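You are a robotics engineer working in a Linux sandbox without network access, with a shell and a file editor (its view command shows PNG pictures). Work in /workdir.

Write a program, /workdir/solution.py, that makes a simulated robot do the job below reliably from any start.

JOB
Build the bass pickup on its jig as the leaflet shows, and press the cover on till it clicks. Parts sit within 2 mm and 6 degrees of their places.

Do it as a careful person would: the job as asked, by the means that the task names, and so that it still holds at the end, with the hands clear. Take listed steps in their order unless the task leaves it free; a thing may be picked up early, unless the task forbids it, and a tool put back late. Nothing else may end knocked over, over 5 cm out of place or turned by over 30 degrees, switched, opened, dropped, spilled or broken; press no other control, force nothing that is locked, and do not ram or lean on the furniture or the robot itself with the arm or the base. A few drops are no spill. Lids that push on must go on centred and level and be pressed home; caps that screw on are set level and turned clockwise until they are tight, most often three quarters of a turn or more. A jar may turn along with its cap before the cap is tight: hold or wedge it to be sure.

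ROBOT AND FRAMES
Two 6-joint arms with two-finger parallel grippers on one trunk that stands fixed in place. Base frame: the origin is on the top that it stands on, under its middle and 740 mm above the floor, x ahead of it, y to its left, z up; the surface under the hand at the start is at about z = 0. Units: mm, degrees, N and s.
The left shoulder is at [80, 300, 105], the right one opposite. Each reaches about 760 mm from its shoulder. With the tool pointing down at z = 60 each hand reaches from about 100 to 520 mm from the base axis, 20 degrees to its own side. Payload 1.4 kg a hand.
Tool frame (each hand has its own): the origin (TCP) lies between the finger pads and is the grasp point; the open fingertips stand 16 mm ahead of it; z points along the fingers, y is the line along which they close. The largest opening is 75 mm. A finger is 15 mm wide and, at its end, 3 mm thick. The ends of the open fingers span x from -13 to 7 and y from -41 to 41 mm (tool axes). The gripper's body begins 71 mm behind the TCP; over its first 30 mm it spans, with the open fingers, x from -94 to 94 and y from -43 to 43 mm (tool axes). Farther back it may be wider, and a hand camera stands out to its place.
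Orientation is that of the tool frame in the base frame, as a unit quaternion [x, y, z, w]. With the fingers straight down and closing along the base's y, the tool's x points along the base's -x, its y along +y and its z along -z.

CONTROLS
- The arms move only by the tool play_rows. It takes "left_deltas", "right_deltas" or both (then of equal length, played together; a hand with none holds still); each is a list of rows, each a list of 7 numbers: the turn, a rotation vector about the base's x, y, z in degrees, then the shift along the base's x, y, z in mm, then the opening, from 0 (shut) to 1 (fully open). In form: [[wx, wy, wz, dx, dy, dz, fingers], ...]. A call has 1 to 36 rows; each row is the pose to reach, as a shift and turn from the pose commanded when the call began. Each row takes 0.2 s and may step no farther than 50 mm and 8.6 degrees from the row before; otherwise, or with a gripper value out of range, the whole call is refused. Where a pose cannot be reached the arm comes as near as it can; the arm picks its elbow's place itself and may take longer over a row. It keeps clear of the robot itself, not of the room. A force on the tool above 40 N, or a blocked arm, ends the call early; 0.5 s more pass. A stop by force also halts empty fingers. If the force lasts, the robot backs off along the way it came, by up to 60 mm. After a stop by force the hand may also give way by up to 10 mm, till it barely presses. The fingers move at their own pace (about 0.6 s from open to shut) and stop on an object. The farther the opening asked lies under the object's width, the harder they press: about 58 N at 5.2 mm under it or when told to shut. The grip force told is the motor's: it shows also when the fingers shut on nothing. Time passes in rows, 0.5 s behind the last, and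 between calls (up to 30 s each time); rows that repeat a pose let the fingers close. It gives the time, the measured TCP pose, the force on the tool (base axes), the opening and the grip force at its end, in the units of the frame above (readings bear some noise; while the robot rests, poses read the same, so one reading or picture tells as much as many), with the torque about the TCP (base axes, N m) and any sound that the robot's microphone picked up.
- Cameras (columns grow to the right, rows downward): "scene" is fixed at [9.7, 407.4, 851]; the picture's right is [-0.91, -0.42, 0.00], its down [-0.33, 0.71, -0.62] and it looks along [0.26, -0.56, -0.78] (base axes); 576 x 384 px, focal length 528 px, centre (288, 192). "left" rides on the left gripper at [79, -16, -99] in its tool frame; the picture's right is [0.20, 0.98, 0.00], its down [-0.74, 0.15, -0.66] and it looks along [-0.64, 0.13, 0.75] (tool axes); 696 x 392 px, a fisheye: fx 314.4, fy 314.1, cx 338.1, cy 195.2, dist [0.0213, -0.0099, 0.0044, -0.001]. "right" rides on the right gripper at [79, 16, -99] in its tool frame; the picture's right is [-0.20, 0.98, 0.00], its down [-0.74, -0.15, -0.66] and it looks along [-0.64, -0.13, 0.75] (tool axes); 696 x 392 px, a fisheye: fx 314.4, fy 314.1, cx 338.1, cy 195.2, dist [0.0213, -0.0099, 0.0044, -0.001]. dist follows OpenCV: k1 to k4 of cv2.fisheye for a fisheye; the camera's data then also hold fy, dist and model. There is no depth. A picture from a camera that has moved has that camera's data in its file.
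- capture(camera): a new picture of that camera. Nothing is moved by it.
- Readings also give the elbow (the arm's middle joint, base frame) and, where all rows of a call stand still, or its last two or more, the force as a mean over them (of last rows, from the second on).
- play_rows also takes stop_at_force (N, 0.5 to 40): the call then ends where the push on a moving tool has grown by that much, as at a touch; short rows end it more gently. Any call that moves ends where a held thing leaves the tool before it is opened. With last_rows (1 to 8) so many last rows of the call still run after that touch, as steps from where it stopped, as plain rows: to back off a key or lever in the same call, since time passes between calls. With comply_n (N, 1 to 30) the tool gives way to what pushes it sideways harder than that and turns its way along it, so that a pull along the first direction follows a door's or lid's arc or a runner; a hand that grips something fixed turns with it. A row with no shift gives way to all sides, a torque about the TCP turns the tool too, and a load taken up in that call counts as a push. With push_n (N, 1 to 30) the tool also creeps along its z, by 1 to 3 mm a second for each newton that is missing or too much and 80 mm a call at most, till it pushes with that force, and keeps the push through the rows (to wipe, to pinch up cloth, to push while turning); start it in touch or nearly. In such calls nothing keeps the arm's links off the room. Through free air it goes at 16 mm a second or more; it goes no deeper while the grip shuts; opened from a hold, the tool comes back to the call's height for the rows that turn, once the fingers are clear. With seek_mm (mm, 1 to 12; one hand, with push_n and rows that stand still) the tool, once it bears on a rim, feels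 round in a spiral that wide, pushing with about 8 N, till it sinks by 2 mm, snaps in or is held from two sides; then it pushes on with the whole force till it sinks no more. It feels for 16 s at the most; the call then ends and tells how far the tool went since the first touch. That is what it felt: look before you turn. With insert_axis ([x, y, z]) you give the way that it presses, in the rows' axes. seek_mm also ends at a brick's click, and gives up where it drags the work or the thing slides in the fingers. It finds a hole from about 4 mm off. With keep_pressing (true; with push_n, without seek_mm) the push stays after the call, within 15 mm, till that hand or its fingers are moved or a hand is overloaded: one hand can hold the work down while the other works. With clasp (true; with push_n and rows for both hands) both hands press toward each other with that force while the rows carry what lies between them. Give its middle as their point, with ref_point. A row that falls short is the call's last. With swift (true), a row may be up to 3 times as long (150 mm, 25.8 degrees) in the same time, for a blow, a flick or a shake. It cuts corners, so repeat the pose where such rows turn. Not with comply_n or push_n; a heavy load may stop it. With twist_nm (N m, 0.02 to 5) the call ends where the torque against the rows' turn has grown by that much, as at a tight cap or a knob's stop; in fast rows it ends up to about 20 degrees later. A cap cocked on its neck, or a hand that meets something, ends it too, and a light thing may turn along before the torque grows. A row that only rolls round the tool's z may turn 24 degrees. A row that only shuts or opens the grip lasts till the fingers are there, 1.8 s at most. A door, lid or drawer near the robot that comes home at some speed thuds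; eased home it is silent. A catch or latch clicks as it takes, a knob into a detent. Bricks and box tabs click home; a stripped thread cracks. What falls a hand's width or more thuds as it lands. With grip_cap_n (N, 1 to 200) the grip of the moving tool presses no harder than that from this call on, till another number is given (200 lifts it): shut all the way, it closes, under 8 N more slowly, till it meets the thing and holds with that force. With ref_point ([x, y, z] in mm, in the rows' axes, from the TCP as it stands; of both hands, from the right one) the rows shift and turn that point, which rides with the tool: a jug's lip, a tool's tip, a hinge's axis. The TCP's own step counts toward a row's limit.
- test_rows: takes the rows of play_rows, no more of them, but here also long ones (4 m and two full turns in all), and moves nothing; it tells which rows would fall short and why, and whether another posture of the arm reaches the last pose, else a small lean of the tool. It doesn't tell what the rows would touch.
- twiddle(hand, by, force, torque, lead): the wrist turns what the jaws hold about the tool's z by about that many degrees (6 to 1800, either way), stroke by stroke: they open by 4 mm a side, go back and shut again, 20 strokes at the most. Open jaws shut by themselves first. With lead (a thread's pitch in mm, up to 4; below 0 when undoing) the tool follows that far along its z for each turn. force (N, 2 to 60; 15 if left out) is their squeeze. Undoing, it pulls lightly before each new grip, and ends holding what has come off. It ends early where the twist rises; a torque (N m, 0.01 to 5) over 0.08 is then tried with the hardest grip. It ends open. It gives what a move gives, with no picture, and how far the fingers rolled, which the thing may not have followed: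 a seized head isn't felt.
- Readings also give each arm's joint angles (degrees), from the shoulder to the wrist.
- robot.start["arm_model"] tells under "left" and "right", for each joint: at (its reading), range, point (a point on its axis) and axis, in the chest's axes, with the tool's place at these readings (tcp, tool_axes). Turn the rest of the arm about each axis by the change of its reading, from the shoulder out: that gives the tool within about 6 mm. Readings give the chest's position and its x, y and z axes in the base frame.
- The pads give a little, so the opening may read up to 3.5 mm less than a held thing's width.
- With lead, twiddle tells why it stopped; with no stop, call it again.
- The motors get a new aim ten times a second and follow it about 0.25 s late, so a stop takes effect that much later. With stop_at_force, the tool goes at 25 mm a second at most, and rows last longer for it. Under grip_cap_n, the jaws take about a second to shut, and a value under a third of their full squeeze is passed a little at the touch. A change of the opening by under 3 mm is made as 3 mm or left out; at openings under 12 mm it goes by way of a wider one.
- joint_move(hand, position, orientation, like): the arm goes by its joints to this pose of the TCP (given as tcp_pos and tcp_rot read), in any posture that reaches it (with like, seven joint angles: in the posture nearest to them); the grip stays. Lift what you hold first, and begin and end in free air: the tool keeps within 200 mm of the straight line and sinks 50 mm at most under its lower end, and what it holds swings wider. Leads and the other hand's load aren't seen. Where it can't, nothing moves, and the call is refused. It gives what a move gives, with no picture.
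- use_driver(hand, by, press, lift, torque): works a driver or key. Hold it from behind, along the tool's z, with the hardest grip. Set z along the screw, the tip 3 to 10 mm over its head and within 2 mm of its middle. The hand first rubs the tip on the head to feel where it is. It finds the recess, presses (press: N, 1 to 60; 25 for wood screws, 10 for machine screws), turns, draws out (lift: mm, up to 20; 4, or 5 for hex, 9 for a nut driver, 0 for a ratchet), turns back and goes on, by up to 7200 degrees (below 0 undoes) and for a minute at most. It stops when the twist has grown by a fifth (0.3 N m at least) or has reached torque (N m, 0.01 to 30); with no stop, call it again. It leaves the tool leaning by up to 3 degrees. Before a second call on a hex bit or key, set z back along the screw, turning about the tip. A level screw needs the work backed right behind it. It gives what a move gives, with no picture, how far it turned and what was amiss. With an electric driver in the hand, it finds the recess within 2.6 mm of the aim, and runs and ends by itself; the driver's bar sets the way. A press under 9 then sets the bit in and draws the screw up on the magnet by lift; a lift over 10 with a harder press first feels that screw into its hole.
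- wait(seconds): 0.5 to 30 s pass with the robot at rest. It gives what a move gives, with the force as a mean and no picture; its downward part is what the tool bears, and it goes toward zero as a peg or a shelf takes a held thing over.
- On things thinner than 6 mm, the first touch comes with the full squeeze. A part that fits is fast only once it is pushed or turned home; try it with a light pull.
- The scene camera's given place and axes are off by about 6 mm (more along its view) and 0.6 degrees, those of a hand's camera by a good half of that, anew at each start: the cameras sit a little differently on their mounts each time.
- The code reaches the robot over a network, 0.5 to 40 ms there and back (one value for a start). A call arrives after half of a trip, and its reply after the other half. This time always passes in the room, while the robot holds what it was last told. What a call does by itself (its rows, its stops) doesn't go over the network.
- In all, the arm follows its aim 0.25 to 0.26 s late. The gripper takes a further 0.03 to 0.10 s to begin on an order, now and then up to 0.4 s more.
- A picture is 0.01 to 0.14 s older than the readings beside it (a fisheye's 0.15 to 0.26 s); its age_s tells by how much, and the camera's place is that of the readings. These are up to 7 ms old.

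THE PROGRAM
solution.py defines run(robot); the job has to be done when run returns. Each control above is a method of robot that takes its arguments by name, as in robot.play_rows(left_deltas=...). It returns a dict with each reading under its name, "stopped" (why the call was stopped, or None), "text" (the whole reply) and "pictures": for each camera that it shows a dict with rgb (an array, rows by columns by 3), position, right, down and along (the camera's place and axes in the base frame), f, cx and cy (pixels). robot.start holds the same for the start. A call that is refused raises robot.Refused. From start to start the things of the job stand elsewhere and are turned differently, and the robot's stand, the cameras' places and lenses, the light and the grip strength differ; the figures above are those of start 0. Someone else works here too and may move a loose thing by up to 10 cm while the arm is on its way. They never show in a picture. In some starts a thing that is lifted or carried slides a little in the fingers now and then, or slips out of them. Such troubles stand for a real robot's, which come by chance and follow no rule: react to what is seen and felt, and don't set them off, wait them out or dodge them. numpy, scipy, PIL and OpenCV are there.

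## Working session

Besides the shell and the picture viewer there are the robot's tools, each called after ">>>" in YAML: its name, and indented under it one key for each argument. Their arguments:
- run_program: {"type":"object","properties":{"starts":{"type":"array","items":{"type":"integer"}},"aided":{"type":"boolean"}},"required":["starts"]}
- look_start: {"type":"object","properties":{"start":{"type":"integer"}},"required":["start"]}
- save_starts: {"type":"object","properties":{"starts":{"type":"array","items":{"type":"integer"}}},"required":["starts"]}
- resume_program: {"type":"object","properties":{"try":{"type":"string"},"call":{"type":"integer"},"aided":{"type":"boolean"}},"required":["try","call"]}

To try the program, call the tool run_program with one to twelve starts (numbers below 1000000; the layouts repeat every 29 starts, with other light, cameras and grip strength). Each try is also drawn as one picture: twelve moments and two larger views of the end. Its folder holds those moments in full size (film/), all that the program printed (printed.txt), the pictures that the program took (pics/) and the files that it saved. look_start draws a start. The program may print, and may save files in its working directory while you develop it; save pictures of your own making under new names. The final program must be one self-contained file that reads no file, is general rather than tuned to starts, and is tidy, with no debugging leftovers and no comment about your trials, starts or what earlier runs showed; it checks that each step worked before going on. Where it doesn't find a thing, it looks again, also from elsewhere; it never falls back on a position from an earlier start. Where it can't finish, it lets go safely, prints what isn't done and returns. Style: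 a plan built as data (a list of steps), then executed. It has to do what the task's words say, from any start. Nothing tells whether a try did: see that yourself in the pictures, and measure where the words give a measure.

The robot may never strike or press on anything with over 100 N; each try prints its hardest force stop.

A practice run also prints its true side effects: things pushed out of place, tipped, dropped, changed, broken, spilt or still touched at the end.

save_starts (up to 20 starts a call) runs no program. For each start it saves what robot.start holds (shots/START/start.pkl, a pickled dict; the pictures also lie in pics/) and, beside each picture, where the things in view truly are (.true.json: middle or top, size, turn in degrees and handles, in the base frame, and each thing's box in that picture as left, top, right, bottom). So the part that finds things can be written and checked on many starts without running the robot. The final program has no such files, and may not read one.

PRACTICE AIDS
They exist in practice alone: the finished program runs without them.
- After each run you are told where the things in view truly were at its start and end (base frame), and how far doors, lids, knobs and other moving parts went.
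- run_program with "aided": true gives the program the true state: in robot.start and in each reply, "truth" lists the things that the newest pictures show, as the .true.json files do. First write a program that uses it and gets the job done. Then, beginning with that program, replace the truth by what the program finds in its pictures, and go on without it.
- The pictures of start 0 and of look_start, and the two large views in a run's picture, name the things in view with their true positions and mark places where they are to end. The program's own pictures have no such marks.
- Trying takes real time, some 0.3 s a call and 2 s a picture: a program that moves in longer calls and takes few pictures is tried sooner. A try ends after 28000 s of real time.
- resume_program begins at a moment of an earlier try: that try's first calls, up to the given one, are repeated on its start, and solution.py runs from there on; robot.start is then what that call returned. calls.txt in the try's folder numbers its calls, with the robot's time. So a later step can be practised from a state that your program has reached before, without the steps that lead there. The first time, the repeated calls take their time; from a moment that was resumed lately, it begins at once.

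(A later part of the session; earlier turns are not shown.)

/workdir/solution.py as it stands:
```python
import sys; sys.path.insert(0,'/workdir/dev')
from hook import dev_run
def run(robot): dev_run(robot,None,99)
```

View /workdir/tmp/a.png

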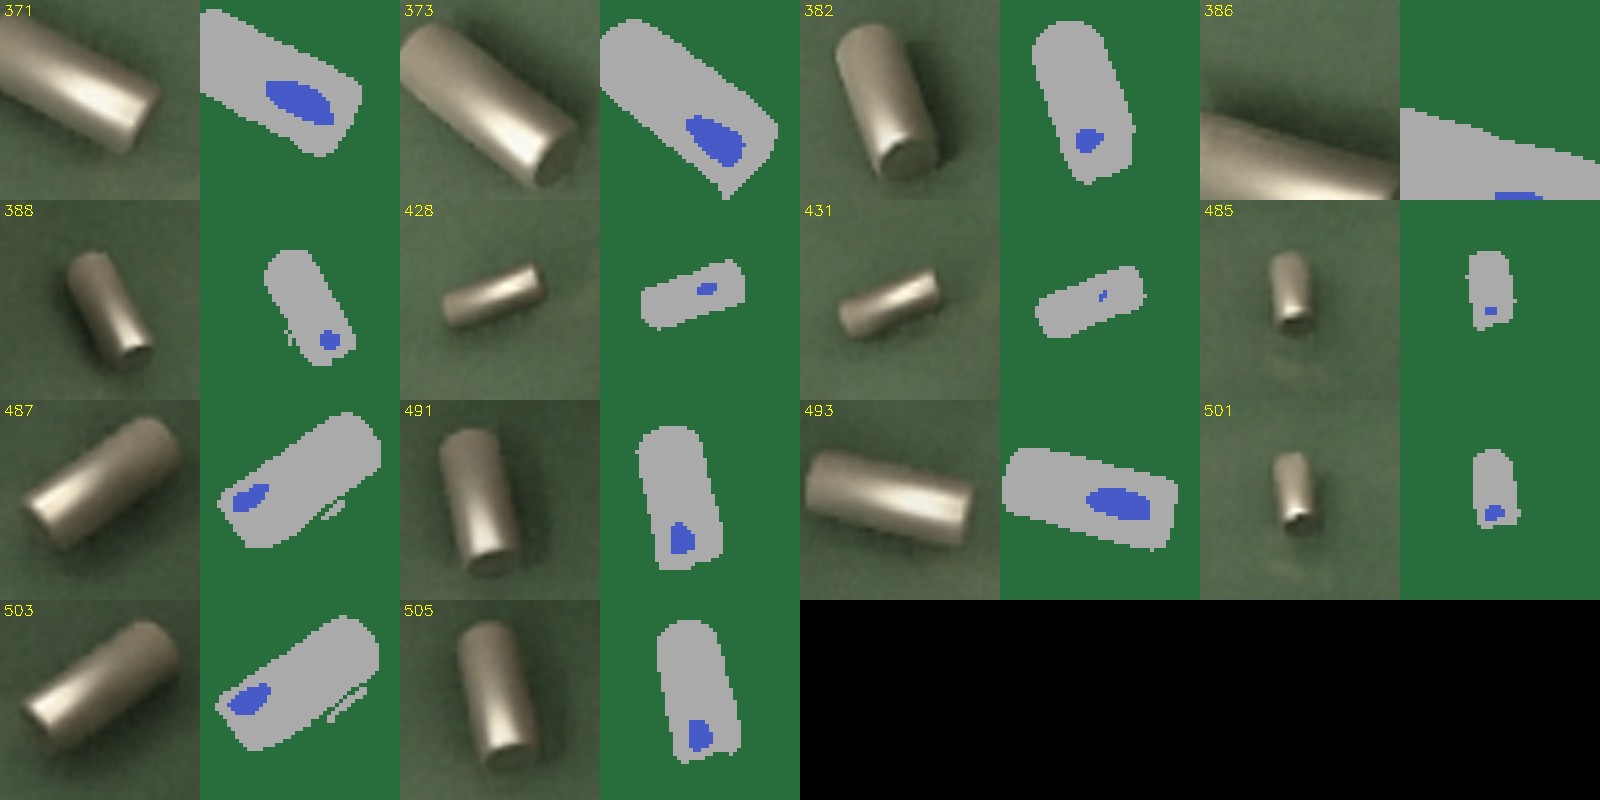

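```bash
cd /workdir; ls; wc -l src/*.py dev/*.py; cat build.sh; cat src/10_geometry.py src/20_shapes.py
```

```text
build.sh
dev
pics
runs
shots
solution.py
src
start0
tmp
   122 src/10_geometry.py
   203 src/20_shapes.py
   176 src/30_pictures.py
   181 src/40_filter.py
   338 src/50_bench.py
   128 src/60_hand.py
   455 src/70_builder.py
    82 dev/ba.py
    61 dev/ba2.py
    16 dev/crop.py
    32 dev/ex.py
    47 dev/fing.py
    73 dev/geo.py
    70 dev/hook.py
    46 dev/kin.py
  1603 dev/lib.py
    10 dev/logs.py
    57 dev/models.py
    13 dev/mont.py
    12 dev/sh.py
   217 dev/shp.py
    12 dev/st.py
     3 dev/sub.py
    19 dev/viz.py
    39 dev/xp.py
  4015 total
#!/bin/bash
# build.sh final | build.sh [checkpoint|-] [stop]: joins the sources; the development build runs them through dev/hook.py
cd /workdir; cat src/[0-9]*.py > dev/lib.py
if [ "$1" = final ]; then cp dev/lib.py solution.py; else
ck=None; [ -n "$1" ] && [ "$1" != - ] && ck="'/workdir/runs/$1.pkl'"
printf "import sys; sys.path.insert(0,'/workdir/dev')\nfrom hook import dev_run\ndef run(robot): dev_run(robot,$ck,${2:-99})\n" > solution.py; fi
python3 -c "import sys; sys.path.insert(0,'dev'); import hook"
"""Builds the bass pickup on its jig: base plate, bar, two coils, eight poles, cover.

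The hand cameras find the parts by colour and fit their outlines to the edges in the pictures. One Kalman filter
holds the parts' poses together with the errors of both arms, so that every picture also calibrates the arm that
took it. Lengths are in mm, poses are 4 x 4 matrices, and a twist is a rotation vector (radians) and a shift.
"""
import contextlib
import itertools
from dataclasses import dataclass

import cv2
import numpy as np
from scipy.linalg import block_diag
from scipy.spatial import ConvexHull
from scipy.spatial.distance import cdist
from scipy.spatial.transform import Rotation

DEG = np.pi / 180
UP = np.array([0., 0., 1.])


# ---------------------------------------------------------------- geometry

def rot(v):
    return cv2.Rodrigues(np.asarray(v, float).reshape(3))[0]


def rotvec(T):
    return Rotation.from_matrix(T[:3, :3]).as_rotvec()


def pose(R=np.eye(3), p=(0, 0, 0)):
    T = np.eye(4)
    T[:3, :3], T[:3, 3] = R, p
    return T


def flat(x=0., y=0., z=0., yaw=0.):
    """A level pose; yaw in degrees."""
    return pose(rot(UP * yaw * DEG), (x, y, z))


def inv(T):
    return pose(T[:3, :3].T, -T[:3, :3].T @ T[:3, 3])


def apply(T, P):
    return np.asarray(P, float) @ T[:3, :3].T + T[:3, 3]


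def step_of(twist):
    return pose(rot(twist[:3]), twist[3:6])


def twist_of(T):
    return np.r_[rotvec(T), T[:3, 3]]


def adjoint(T):
    """Carries a twist from T's frame to the frame that T is given in."""
    R = T[:3, :3]
    return np.block([[R, np.zeros((3, 3))], [np.cross(T[:3, 3], R.T).T, R]])


def unit(v):
    v = np.asarray(v, float)
    return v / (np.linalg.norm(v, axis=-1, keepdims=True) + 1e-12)


def raised(T, height):
    return flat(z=height) @ T


def heading(T):
    return np.arctan2(T[1, 0], T[0, 0]) / DEG


def tilt(T):
    return np.arccos(np.clip(T[2, 2], -1, 1)) / DEG


def spread(turn, shift):
    """Covariance of a twist from standard deviations in degrees and mm, each one number or three."""
    return np.diag(np.r_[np.ones(3) * turn * DEG, np.ones(3) * shift] ** 2)


DOWN = pose(np.diag([-1., 1., -1.]))


# ---------------------------------------------------------------- convex solids: rows of plane normals and offsets

def prism(lx, ly, r, z0, z1, centre=(0, 0)):
    a = np.arange(16) * np.pi / 8 if r else np.arange(4) * np.pi / 2
    n = np.c_[np.cos(a), np.sin(a), 0 * a]
    d = np.abs(n[:, :2]) @ [lx / 2 - r, ly / 2 - r] + r + n[:, :2] @ centre
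    return np.vstack([np.c_[n, d], [0, 0, 1, z1], [0, 0, -1, -z0]])


def hull(corners):
    planes = np.unique(ConvexHull(corners).equations.round(3), axis=0)
    return planes * [1, 1, 1, -1]


def moved(solids, T):
    normals = [s[:, :3] @ T[:3, :3].T for s in solids]
    return [np.c_[n, s[:, 3] + n @ T[:3, 3]] for n, s in zip(normals, solids)]


def gap(points, solids):
    """Roughly the least distance from the points to the solids; below zero inside."""
    return min((points @ s[:, :3].T - s[:, 3]).max(1).min() for s in solids)


def hidden(points, eye, solids, grow=0.):
    """Which points lie behind one of the solids, each grown by a margin."""
    hit = np.zeros(len(points), bool)
    for s in solids:
        room = s[:, 3:] + grow - s[:, :3] @ points.T
        rate = s[:, :3] @ (eye - points).T
        t = room / np.where(np.abs(rate) < 1e-9, 1e-9, rate)
        hit |= np.where(rate < 0, t, 0).max(0) < np.where(rate >= 0, t, 1).min(0)
    return hit


# ---------------------------------------------------------------- shapes: origin under the middle, x along the length

ANY, LIGHT, DARK, WARM, YELLOW = range(5)    # what is known of an edge: its inside is lighter, darker, redder, yellower
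CORNERS = [(i, j) for i in (-1, 1) for j in (-1, 1)]


def rounded(lx, ly, r, n, centre=(0, 0)):
    """Points and normals round a rectangle with round corners; n counts them per long side, short side and corner."""
    points, normals = [], []
    for k, signs in enumerate(((1, 1), (-1, 1), (-1, -1), (1, -1))):
        c = np.array([lx / 2 - r, ly / 2 - r]) * signs
        for a in (k + (np.arange(n[2]) + .5) / max(n[2], 1)) * np.pi / 2:
            normals.append([np.cos(a), np.sin(a)])
            points.append(c + r * np.array(normals[-1]))
        out = np.array([np.cos((k + 1) * np.pi / 2), np.sin((k + 1) * np.pi / 2)])
        end = c * ((-1, 1) if k % 2 == 0 else (1, -1))
        for t in (np.arange(n[k % 2]) + .5) / max(n[k % 2], 1):
            points.append(c + t * (end - c) + r * out)
            normals.append(out)
    return np.array(points) + centre, np.array(normals)


class Shape:
    """The edges that a thing shows, the solids that it fills and some points of its plain surface."""

    def __init__(self, size=(0, 0, 0)):
        self.size = np.array(size, float)
        self.edges = np.zeros((0, 12))    # point, direction, outward direction, kind, facing, weight
        self.flanks = np.zeros((0, 6))    # of upright cylinders: x, y, z, radius, kind, weight
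        self.solids, self.skin = [], np.zeros((0, 3))

    def add(self, points, along, out, kind, facing=0, weight=1.):
        """Facing is 1 for edges that count only on the camera's side of the thing, -1 only on the far side."""
        rest = [np.broadcast_to(v, points.shape) for v in (along, out, (kind, facing, weight))]
        self.edges = np.vstack([self.edges, np.hstack([points, *rest])])

    def level(self, points, normals, z, kind, facing=0, weight=1.):
        out = np.c_[normals, np.zeros(len(points))]
        self.add(np.c_[points, np.full(len(points), z)], np.cross(UP, out), out, kind, facing, weight)

    def block(self, lx, ly, r, z0, z1, n, near, far, foot=None, centre=(0, 0), keep=None):
        points, normals = rounded(lx, ly, r, n, centre)
        if keep:
            points, normals = points[keep(*points.T)], normals[keep(*points.T)]
        for z, kind, facing, weight in ((z1, near, 1, 1), (z1, far, -1, 1), (z0, foot, 1, .5)):
            if kind is not None:
                self.level(points, normals, z, kind, facing, weight)
        self.solids.append(prism(lx, ly, r, z0, z1, centre))

    def ring(self, x, y, z, r, kind, n=3, weight=1.):
        self.level(*rounded(2 * r, 2 * r, r, (0, 0, n), (x, y)), z, kind, 0, weight)

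    def flank(self, x, y, r, z0, z1, kind, n, weight=1.):
        rows = [(x, y, z, r, kind, weight) for z in z0 + (np.arange(n) + .5) / n * (z1 - z0)]
        self.flanks = np.vstack([self.flanks, rows])

    def pin(self, x, y, r, z0, z1):
        self.flank(x, y, r, z0, z1, ANY, 3, .5)
        self.solids.append(prism(2 * r, 2 * r, r, z0, z1, (x, y)))

    def paint(self, xs, ys, z):
        self.skin = np.vstack([self.skin, list(itertools.product(xs, ys, [z]))])

    def outline(self, eye):
        """The rows of edges as seen from the eye, and which of them count from there."""
        side = np.sum(unit(eye - self.edges[:, :3]) * self.edges[:, 6:9], 1)
        facing = self.edges[:, 10]
        counts = np.where(facing > 0, side > .12, facing * side >= 0)
        f = np.repeat(self.flanks, 2, 0)
        d = eye[:2] - f[:, :2]
        far = np.linalg.norm(d, axis=1)
        a = np.arctan2(d[:, 1], d[:, 0]) + (-1) ** np.arange(len(f)) * np.arccos(np.minimum(f[:, 3] / far, 1))
        out = np.c_[np.cos(a), np.sin(a), 0 * a]
        sides = np.c_[f[:, :3] + out * f[:, 3:4], 0 * out + UP, out, f[:, 4], 0 * a, f[:, 5]]
        return np.vstack([self.edges, sides]), np.r_[counts, far > 5 * f[:, 3]]


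def jig_shape(lx=159.2, ly=79.1, h=8.6, pad_x=127.1, pad_y=40.9, top=19.3, screw_x=71, screw_y=31):
    s = Shape((lx, ly, top))
    s.block(lx, ly, 0, 0, h, (28, 14, 0), LIGHT, WARM)
    s.block(pad_x, pad_y, 0, h, top, (22, 8, 0), LIGHT, None, DARK)
    for i, j in CORNERS:
        s.ring(i * screw_x, j * screw_y, h, 3.3, ANY, 2, .5)
    for i in (-1, 1):
        s.pin(i * 56.5, 0, 1.9, top, 26)
    s.paint(np.linspace(-60, 60, 7), (-32, 32), h)
    s.paint(np.linspace(-45, 45, 5), (-10, 10), top)
    return s


def rack_shape(lx=149.7, ly=63.6, h=16):
    s = Shape((lx, ly, h))
    s.block(lx, ly, 0, 0, h, (24, 10, 0), LIGHT, WARM)
    for x, y in itertools.product((-51, -17, 17, 51), (-18, 18)):
        s.ring(x, y, h, 5.35, DARK, 2)
    s.paint((-68, -34, 0, 34, 68), (-22, -9, 9, 22), h)
    return s


def stand_shape(lx=124.5, ly=99.5, h=4.9, block_x=-27.5, block_lx=35.4, block_ly=75.5, top=16.9):
    s = Shape((lx, ly, h))
    s.block(lx, ly, 0, 0, h, (20, 16, 0), LIGHT, WARM)
    s.block(block_lx, block_ly, 0, h, top, (6, 12, 0), LIGHT, None, DARK, (block_x, 0))
    s.solids.append(prism(12, 50, 0, h, 15, (47.5, 0)))
    for i in (-1, 1):
        s.ring(23, i * 43, h, 3.3, ANY, 2)
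    s.paint((-54, 0, 15, 30), (-30, -10, 10, 30), h)
    s.paint((-36, -20), (-25, 0, 25), top)
    return s


def plate_shape(lx=101.8, ly=55.5, r=5.3, h=2.3, ears=127.9, ear_y=15.8, hole_x=56.5, post_x=40.9, post_y=15, seat=9.2):
    s = Shape((ears, ly, h))
    s.block(lx, ly, r, 0, h, (26, 14, 3), LIGHT, YELLOW, keep=lambda x, y: abs(y) > 10)
    s.block(ears, ear_y, 6, 0, h, (40, 1, 3), LIGHT, YELLOW, keep=lambda x, y: abs(x) > 53)
    for i in (-1, 1):
        s.ring(i * hole_x, 0, h, 2.2, DARK, 2)
    for i, j in CORNERS:
        s.block(7.5, 7.5, 3.75, h, seat, (0, 0, 3), LIGHT, None, DARK, (i * post_x, j * post_y))
        s.flank(i * post_x, j * post_y, 3.75, h, seat, DARK, 2, .5)
        s.pin(i * post_x, j * post_y, 1.9, seat, 18)
    s.paint(np.linspace(-30, 30, 5), (-22, -5, 5, 22), h)
    s.paint((-48, 48), (-22, -6, 6, 22), h)
    return s


def bar_shape(lx=69.8, ly=18.7, h=6):
    s = Shape((lx, ly, h))
    s.block(lx, ly, 0, 0, h, (22, 7, 0), LIGHT, ANY, DARK)
    s.paint(np.linspace(-30, 30, 7), (-5, 0, 5), h)
    return s


def coil_shape(lx=94.9, ly=19, h=12, inner=9.5, outer=28.5, r=4.95, end=41, end_r=2.1):
    s = Shape((lx, ly, h))
    s.block(lx, ly, ly / 2, 0, h, (20, 0, 4), LIGHT, LIGHT)
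    for i in (-1, 1):
        s.ring(i * inner, 0, h, r, DARK)
        s.ring(i * outer, 0, h, r, DARK)
        s.ring(i * end, 0, h, end_r, DARK, 2)
    s.paint((-36, -19, 0, 19, 36), (-4, 0, 4), h)
    return s


def pole_shape(r=4.75, h=22.1, rim=4.05, foot=4.5):
    s = Shape((2 * r, 2 * r, h))
    for radius, z, kind, facing, weight in ((rim, h, LIGHT, 1, .7), (rim, h, ANY, -1, 1), (foot, 0, ANY, 1, .5)):
        s.level(*rounded(2 * radius, 2 * radius, radius, (0, 0, 4)), z, kind, facing, weight)
    s.solids.append(prism(2 * r, 2 * r, r, 0, h))
    s.flank(0, 0, r, 1, h - 1, ANY, 7, .7)
    s.paint((-1.5, 1.5), (-1.5, 1.5), h)
    return s


def cover_shape(lx=101.9, ly=55.4, r=5.4, h=21.7, inner=9.5, outer=28.5, row=15, hole=5.4):
    s = Shape((lx, ly, h))
    s.block(lx, ly, r, 0, h, (24, 12, 3), ANY, DARK, DARK)
    for x, y in itertools.product((-outer, -inner, inner, outer), (-row, row)):
        s.ring(x, y, h, hole, ANY, 2, .7)
    s.paint((-43, -19, 0, 19, 43), (-22, -4, 4, 22), h)
    return s


def fingers_shape(width):
    """The outline of the open fingers as their camera sees it, in the tool frame."""
    s = Shape()
    for side in (-1, 1):
        for a, b, out, n in (((-8.2, 0, 13.5), (-57, 2.5, -45), (0, -1, 0), 14),
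                             ((7, 0, 16), (-8.2, 0, 13.5), (0, -1, 1), 4),
                             ((7.4, 2.9, 16), (7.6, 7.7, -11.9), (0, 1, 0), 8),
                             ((7.6, 7.7, -11.9), (7.8, 23.5, -50), (0, 1, 0), 12)):
            a, b = (np.add(p, (0, width / 2, 0)) * (1, side, 1) for p in (a, b))
            s.add(np.linspace(a, b, n + 4)[2:-2], unit(b - a), unit(out) * (1, side, 1), DARK)
    return s


OPEN = 75.
TIP = 16 * UP    # of the fingers, in the tool frame
FINGER_SECTIONS = ((16, -7, 3), (-12, -31, 7.7), (-50, -60, 23.5), (-72, -60, 23.5))    # z, back x, thickness
FINGER = [np.array([(x, y, z) for z, back, thick in pair for x in (back, 7.6) for y in (0, thick)], float)
          for pair in itertools.pairwise(FINGER_SECTIONS)]
PALM = np.array(list(itertools.product((-60, 15), (-62, 62), (-105, -68))), float)
CAMERA = np.array(list(itertools.product((60, 100), (-38, 38), (-135, -80))), float)
FINGER_SOLIDS, PALM_SOLID, CAMERA_SOLID = [hull(c) for c in FINGER], hull(PALM), hull(CAMERA)


def hand_solids(width):
    """Fingers and palm in the tool frame."""
    return [s for side in (-1, 1)
            for s in moved(FINGER_SOLIDS, pose(np.diag([1., side, 1.]), (0, side * width / 2, 0)))] + [PALM_SOLID]


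def hand_points(width):
    """Points all over the fingers, the palm and the camera in the tool frame."""
    def filled(corners, *counts):
        grid = corners.reshape(2, 2, 2, 3)
        for axis, n in enumerate(counts):
            grid = np.linspace(grid.take(0, axis), grid.take(1, axis), n, axis=axis)
        return grid.reshape(-1, 3)
    finger = np.vstack([filled(c, n, 6, 2) for c, n in zip(FINGER, (8, 5, 2))]) + (0, width / 2, 0)
    return np.vstack([finger, finger * (1, -1, 1), filled(PALM, 4, 6, 2), filled(CAMERA, 3, 4, 3)])
```

```bash
cd /workdir; cat src/30_pictures.py src/40_filter.py
```

```text
# ---------------------------------------------------------------- pictures

MAT, PINE, WALNUT, BRASS, CREAM, BLACK, SLATE, STEEL, OTHER = range(9)
CUES = np.array([(0, 0, 0), (.33, .33, .33), (-.33, -.33, -.33), (1, -1, 0), (0, .68, -1)])    # for each kind of edge


class View:
    """A picture of a hand camera, in linear light and scaled so that the green mat has the colour (1, 1, 1)."""

    def __init__(self, picture):
        light = (np.asarray(picture["rgb"], np.float32) / 255) ** 2
        r, g, b = cv2.split(cv2.blur(light, (5, 5)))
        green = (g > 1.2 * r) & (g > 1.1 * b) & (g > .02)
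        light /= np.median(light[green], 0) if green.mean() > .01 else np.float32([.13, .19, .12])
        self.light = light
        self.size = np.array(light.shape[1::-1])
        self.focal = np.array([picture["f"], picture["fy"]])
        self.centre = np.array([picture["cx"], picture["cy"]]) - .5
        self.dist = np.array(picture["dist"])
        axes = np.transpose([picture["right"], picture["down"], picture["along"]])
        self.given = pose(Rotation.from_matrix(axes).as_matrix(), picture["position"])
        self.slopes = {}
        r, g, b = cv2.split(np.log(cv2.GaussianBlur(light, (0, 0), .8) + .02))
        red, blue = r - g, b - g
        self.colours = np.select(
            [(red < .17) & (np.abs(blue) < .25) & (g > -1.8), (red > .5) & (blue < -.8), red > 1.6,
             (red > 1.08) & (blue < -.15), (red > .7) & (blue < -.15), (g < -1.15) & (blue > .05),
             (blue > red - .08) & (blue > .25), (g > .3) & (red > .4) & (blue < red - .38), red < .7],
            [MAT, BRASS, OTHER, WALNUT, PINE, BLACK, SLATE, CREAM, STEEL], OTHER).astype(np.uint8)

    def bend(self, angle):
        s, k = angle * angle, self.dist
        return 1 + s * (k[0] + s * (k[1] + s * (k[2] + s * k[3])))

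    def pixels(self, points):
        """Pixels of points that are given in the camera's frame."""
        r = np.hypot(points[..., 0], points[..., 1]) + 1e-9
        angle = np.minimum(np.arctan2(r, points[..., 2]), 1.5)
        return points[..., :2] * (angle * self.bend(angle) / r)[..., None] * self.focal + self.centre

    def rays(self, uv):
        m = (np.asarray(uv, float) - self.centre) / self.focal
        angle = r = np.linalg.norm(m, axis=-1, keepdims=True) + 1e-9
        for _ in range(4):
            angle = r / self.bend(angle)
        return np.concatenate([m / r * np.sin(angle), np.cos(angle)], -1)

    def inside(self, uv):
        in_lens = np.linalg.norm((uv - self.centre) / self.focal, axis=-1) < 1.06
        return in_lens & (uv > 5).all(-1) & (uv < self.size - 6).all(-1)

    def colour_at(self, uv):
        u, v = np.clip(uv.round(), 0, self.size - 1).astype(int).T
        return self.colours[v, u]

    def slope(self, blur):
        """Gradients of brightness and of redness."""
        if blur not in self.slopes:
            rgb = self.light + .03
            both = np.dstack([30 * np.log(rgb.mean(2)), 39 * np.log(rgb[..., 0] / rgb[..., 1])])
            both = cv2.GaussianBlur(both, (0, 0), blur) * np.float32(np.hypot(blur, .9) * .31)
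            self.slopes[blur] = np.dstack([cv2.Sobel(both, -1, 1, 0), cv2.Sobel(both, -1, 0, 1)])
        return self.slopes[blur]

    def edges_near(self, uv, normals, kinds, reach):
        """The offset along each normal to the best edge within reach, and that edge's strength."""
        s = np.arange(-int(2 * reach) - 5, int(2 * reach) + 6) / 2
        profile = 0
        for aside in (-.7, .7):
            at = (uv + aside * normals[:, ::-1] * (1, -1))[:, None] + s[:, None] * normals[:, None]
            profile = profile + cv2.remap(self.light, at.astype(np.float32), None, cv2.INTER_CUBIC) / 2
        x = np.arange(-4, 5) / 2
        kernel = x * np.exp(-x * x)
        windows = np.lib.stride_tricks.sliding_window_view(profile, 9, axis=1)
        rise = windows @ (kernel / (kernel @ x))
        level = np.maximum(windows.mean((2, 3)), 0) + .03
        response = np.where(kinds[:, None] == ANY, np.sqrt((rise ** 2).mean(2)), -np.sum(rise * CUES[kinds, None], 2))
        before, at, after, s = response[:, :-2], response[:, 1:-1], response[:, 2:], s[5:-5]
        strength = np.where((at >= before) & (at > after), 50 * np.maximum(at, 0) / np.sqrt(level[:, 1:-1]), 0)
        best = np.arange(len(uv)), np.argmax(np.sqrt(strength) * np.exp(-.7 * (s / reach) ** 2), 1)
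        bow = np.minimum(before[best] - 2 * at[best] + after[best], -1e-6)
        return s[best[1]] + np.clip((before[best] - after[best]) / bow / 4, -.5, .5), strength[best]


class Fit:
    """A shape at a pose C in the camera's frame, to be drawn onto the edges in the picture."""

    def __init__(self, view, shape, C, blockers=()):
        self.view, self.shape, self.blockers = view, shape, blockers
        self.share, self.information = 0., np.zeros((6, 6))
        self.set(C)

    def in_sight(self, points, sink=.15):
        eye = inv(self.C)[:3, 3]
        seen = self.view.inside(self.view.pixels(apply(self.C, points)))
        seen[seen] = ~hidden(points[seen], eye, self.shape.solids, -sink)
        ahead = apply(self.C, points[seen] + 3 * unit(eye - points[seen]))
        seen[seen] = ~hidden(ahead, np.zeros(3), self.blockers, .8)
        return seen

    def set(self, C):
        self.C = C
        rows, counts = self.shape.outline(inv(C)[:3, 3])
        rows = rows[counts]
        seen = self.in_sight(rows[:, :3])
        self.exposed = seen.sum() / max(len(rows), 1)
        self.points, self.along, self.out = np.split(rows[seen, :9], 3, axis=1)
        self.kinds, self.weights = rows[seen, 9].astype(int), rows[seen, 11]

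    def image(self):
        """Pixels of the edge points, their outward normals, and how a twist of the shape moves them along these."""
        def pixels(shift):
            return self.view.pixels(apply(self.C, self.points + .05 * shift))
        uv = pixels(0)
        normals = unit(pixels(self.along) - uv)[:, ::-1] * (1, -1)
        normals *= np.where(np.sum(normals * (pixels(self.out) - uv), 1) < 0, -1, 1)[:, None]
        g = np.stack([np.sum((pixels(axis) - uv) * normals, 1) / .05 for axis in np.eye(3)], 1)
        return uv, normals, np.c_[np.cross(self.points, g), g]

    def search(self, cov):
        """Looks through the poses that the covariance allows, from coarse to fine."""
        dice = np.random.default_rng(0)
        while len(self.points) >= 8:
            _, normals, J = self.image()
            doubt = np.sqrt(np.mean(np.sum(J @ cov * J, 1)))
            if doubt < 1.3:
                return
            twists = dice.standard_normal((int(np.clip(150 * doubt, 300, 1500)), 6)) @ np.linalg.cholesky(cov).T * 1.3
            twists[0] = 0
            some = np.linspace(0, len(J) - 1, min(90, len(J))).astype(int)
            points = self.points[some] @ Rotation.from_rotvec(twists[:, :3]).as_matrix().transpose(0, 2, 1)
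            uv = self.view.pixels(apply(self.C, points + twists[:, None, 3:]).astype(np.float32))
            g = cv2.remap(self.view.slope(1.2 if doubt < 3 else 2 if doubt < 7 else 3.5),
                          uv.astype(np.float32), None, cv2.INTER_LINEAR)
            nu, nv = normals[some].T
            light, warm = g[..., 0] * nu + g[..., 2] * nv, g[..., 1] * nu + g[..., 3] * nv
            match = np.choose(self.kinds[some] % YELLOW, [light ** 2 + warm ** 2, np.minimum(light, 0) ** 2,
                                                          np.maximum(light, 0) ** 2, 2 * np.minimum(warm, 0) ** 2])
            score = match / ((g * g).sum(2) + 100) @ self.weights[some]
            self.set(self.C @ step_of(twists[score.argmax()]))
            cov = cov / 4

    def refine(self, expected, cov, reaches=(3, 2, 1.5, 1.5)):
        """Weighs the edges against the expected pose. A seventh unknown is how far bright areas bleed."""
        prior = np.linalg.inv(block_diag(cov, .25 ** 2))
        for reach in reaches:
            if len(self.points) < 8:
                return
            uv, normals, J = self.image()
            J = np.c_[J, np.take([0, 1, -1, 1, 0], self.kinds)]
            offset, strength = self.view.edges_near(uv, normals, self.kinds, reach)
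            so_far, x = np.r_[twist_of(inv(expected) @ self.C), 0], np.zeros(7)
            for _ in range(5):
                misfit = offset - J @ x
                w = self.weights * strength ** 2 / (strength ** 2 + 9) / (1 + (misfit / (.3 * reach)) ** 2) / .45 ** 2
                H = J.T * w @ J
                x = np.linalg.solve(H + prior, J.T @ (w * offset) - prior @ so_far)
            self.C = self.C @ step_of(x)
        self.good = (np.abs(misfit) < .8) & (strength > 1.5)
        self.share = self.weights @ self.good / self.weights.sum()
        self.information = H[:6, :6] - np.outer(H[:6, 6], H[:6, 6]) / (H[6, 6] + prior[6, 6])

    def run(self, cov):
        expected = self.C
        self.search(cov)
        self.refine(expected, cov)
        return self

    def coloured(self, colours, unseen):
        """The share of the plain surface in sight that has one of these colours."""
        skin = self.shape.skin[self.in_sight(self.shape.skin)]
        if not len(skin):
            return unseen
        return np.isin(self.view.colour_at(self.view.pixels(apply(self.C, skin))), colours).mean()


# ---------------------------------------------------------------- what is known, and how well

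class Filter:
    """One Gaussian over the errors of all its members. A member has a slot in it and takes corrections by shift()."""

    def __init__(self):
        self.cov, self.members = np.zeros((0, 0)), []

    def join(self, member, cov):
        member.slot = np.arange(len(cov)) + len(self.cov)
        self.cov = block_diag(self.cov, cov)
        self.members.append(member)

    def leave(self, member):
        self.members.remove(member)
        self.cov = np.delete(np.delete(self.cov, member.slot, 0), member.slot, 1)
        for other in self.members:
            other.slot = other.slot - len(member.slot) * (other.slot[0] > member.slot[0])

    def select(self, slot):
        return np.eye(len(self.cov))[slot]

    def of(self, G):
        return G @ self.cov @ G.T

    def change(self, slot, G, noise):
        """The errors in the slot become G times all errors, plus noise."""
        self.cov[slot] = G @ self.cov
        self.cov[:, slot] = self.cov @ G.T
        self.cov[np.ix_(slot, slot)] += noise

    def loosen(self, slot, noise):
        self.change(slot, self.select(slot), noise)

    def learn(self, G, cov, outcome, information):
        """G times the errors had this covariance; a measurement with this information has put it at the outcome."""
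        cross = self.cov @ G.T
        correction = cross @ np.linalg.solve(cov, outcome)
        self.cov -= cross @ information @ np.linalg.solve(np.eye(len(cov)) + cov @ information, cross.T)
        self.cov = (self.cov + self.cov.T) / 2
        for member in self.members:
            member.shift(correction[member.slot])

    def measure(self, G, value, noise):
        cov = self.of(G)
        self.learn(G, cov, cov @ np.linalg.solve(cov + noise, value), np.linalg.inv(noise))


class Chain:
    """The six joints of an arm as the robot describes them; angles in radians."""
    JOINTS = [0, 1, 3, 4, 5, 6]

    def __init__(self, start, side):
        model = start["arm_model"][side]
        chest = pose(np.transpose(start["chest axes"]), start["chest position"])
        self.at, self.limits = (np.array(model[key])[self.JOINTS] * DEG for key in ("at", "range"))
        self.points = apply(chest, np.array(model["point"])[self.JOINTS])
        self.axes = unit(np.array(model["axis"])[self.JOINTS] @ chest[:3, :3].T)
        self.tool = chest @ pose(Rotation.from_matrix(np.transpose(model["tool_axes"])).as_matrix(), model["tcp"])
        self.foot = self.points[0] * (1, 1, 0)

    def forward(self, q):
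        """The tool's pose, the joints' twists as columns, and the joints' places."""
        R, t, axes, points = np.eye(3), np.zeros(3), [], []
        for axis, point, angle in zip(self.axes, self.points, q - self.at):
            axes.append(R @ axis)
            points.append(R @ point + t)
            R = R @ rot(axis * angle)
            t = points[-1] - R @ point
        return pose(R, t) @ self.tool, np.c_[axes, np.cross(points, axes)].T, np.array(points)

    def bearing(self, point):
        return np.arctan2(*(point - self.foot)[1::-1]) / DEG

    def solve(self, T, guess=None):
        """Joint angles for a pose, and the least room to a limit in degrees: below zero if it is out of reach."""
        q = guess
        if q is None:
            q, swing = self.at.copy(), self.bearing(T[:3, 3]) - self.bearing(self.tool[:3, 3])
            q[0] += swing * DEG * np.sign(self.axes[0, 2])
            roll = heading(T @ inv(self.tool)) - swing
            q[5] += ((roll + 180) % 360 - 180) * DEG * np.sign(self.axes[5, 2])
        scale = np.array([200, 200, 200, 1, 1, 1])
        for _ in range(25):
            now, twists, _ = self.forward(q)
            back = inv(now)
            error = twist_of(back @ T) * scale
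            if np.linalg.norm(error) < .02:
                return q, min((q - self.limits[:, 0]).min(), (self.limits[:, 1] - q).min()) / DEG
            J = scale[:, None] * (adjoint(back) @ twists)
            change = np.linalg.solve(J.T @ J + 10 * np.eye(6), J.T @ error)
            q = q + change * min(1, .4 / np.abs(change).max())
        return q, -90.


class ArmModel:
    """Where an arm's tool and camera truly are, given its readings."""
    STAND, ZERO, SAG, PLAY, HERE, MOUNT = (slice(6 * i, 6 * i + 6) for i in range(6))

    def __init__(self, start, side, known):
        self.side, self.known, self.chain = side, known, Chain(start, side)
        self.errors = np.zeros(36)
        self.errors[self.SAG] = np.array([0, .06, .05, .6, .6, 0]) * DEG    # per N m
        self.errors[self.PLAY] = np.array([.1, .02, .02, .03, .06, .03]) * DEG
        self.unexplained = spread(.1, .35)
        known.join(self, block_diag(spread(.7, 9), np.diag((np.array([1, 1, 1, 2.5, 2.5, 2]) * DEG) ** 2),
                                    np.diag((np.array([.01, .06, .15, .3, .5, .01]) * DEG) ** 2),
                                    np.eye(6) * (.025 * DEG) ** 2, self.unexplained, spread(.45, 3.5)))
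        self.q, self.slack, self.read, self.mounts = None, np.zeros(6), None, []
        self.note(start)

    def shift(self, correction):
        self.errors += correction

    def note(self, reply):
        """Takes in the readings of a reply."""
        self.width = reply[self.side + "_grip_width"]
        self.force = np.array(reply[self.side + "_ft_force"])
        read = pose(Rotation.from_quat(reply[self.side + "_tcp_rot"]).as_matrix(), reply[self.side + "_tcp_pos"])
        if self.read is not None and np.allclose(read, self.read):
            return
        q = self.chain.solve(read, np.array(reply[self.side + "_joint angles"])[Chain.JOINTS] * DEG)[0]
        if self.read is not None:
            self.slack = np.clip(self.slack + (q - self.q) / np.maximum(self.errors[self.PLAY], .03 * DEG), -1, 1)
            kept = np.exp(-.02 - np.linalg.norm(twist_of(inv(self.read) @ read) * (200, 200, 200, 1, 1, 1)) / 100)
            slot = self.slot[self.HERE]
            self.errors[self.HERE] *= kept
            self.known.change(slot, kept * self.known.select(slot), (1 - kept ** 2) * self.unexplained)
        self.read, self.q = read, q

    def torques(self, q):
        """Gravity's torque on each joint, from rough masses at the elbow, the wrist and the hand."""
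        tool, twists, points = self.chain.forward(q)
        total = np.zeros(6)
        for at, kg, joints in ((points[2], .9, 2), (points[3], .7, 3), (points[4], .4, 4),
                               (apply(tool, -100 * UP), .8, 6)):
            total[:joints] += (np.r_[np.cross(at, -UP), -UP] @ twists)[:joints] * kg * .00981
        return total

    def correction(self, q, slack):
        """What turns the read pose at these joint angles into the true one."""
        e, foot = self.errors, pose(p=self.chain.foot)
        bent = q + e[self.ZERO] + e[self.SAG] * self.torques(q) - e[self.PLAY] * slack
        return foot @ step_of(e[self.STAND]) @ inv(foot) @ self.chain.forward(bent)[0] @ inv(self.chain.forward(q)[0])

    @property
    def tool(self):
        return self.correction(self.q, self.slack) @ self.read @ step_of(self.errors[self.HERE])

    @property
    def mount(self):
        nominal = self.mounts[0] @ step_of(np.mean([twist_of(inv(self.mounts[0]) @ m) for m in self.mounts], 0))
        return nominal @ step_of(self.errors[self.MOUNT])

    @property
    def camera(self):
        return self.tool @ self.mount

    def reading_for(self, T, guess=None):
        """The reading, its joint angles and their room to the limits when the tool truly is at T."""
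        T = T @ inv(step_of(self.errors[self.HERE]))
        read = inv(self.correction(self.q, 0)) @ T
        for _ in range(3):
            guess, room = self.chain.solve(read, guess)
            if room == -90:
                break
            read = inv(self.correction(guess, self.slack)) @ T
        return read, guess, room

    def tool_errors(self):
        """The tool's twist in its own frame as a linear function of the filter's errors."""
        into = adjoint(inv(self.tool))
        joints = into @ self.chain.forward(self.q)[1]
        G = np.hstack([into @ adjoint(pose(p=self.chain.foot)), joints, joints * self.torques(self.q),
                       -joints * self.slack, np.eye(6), np.zeros((6, 6))])
        return G @ self.known.select(self.slot)

    def mount_errors(self):
        return self.known.select(self.slot[self.MOUNT])
```

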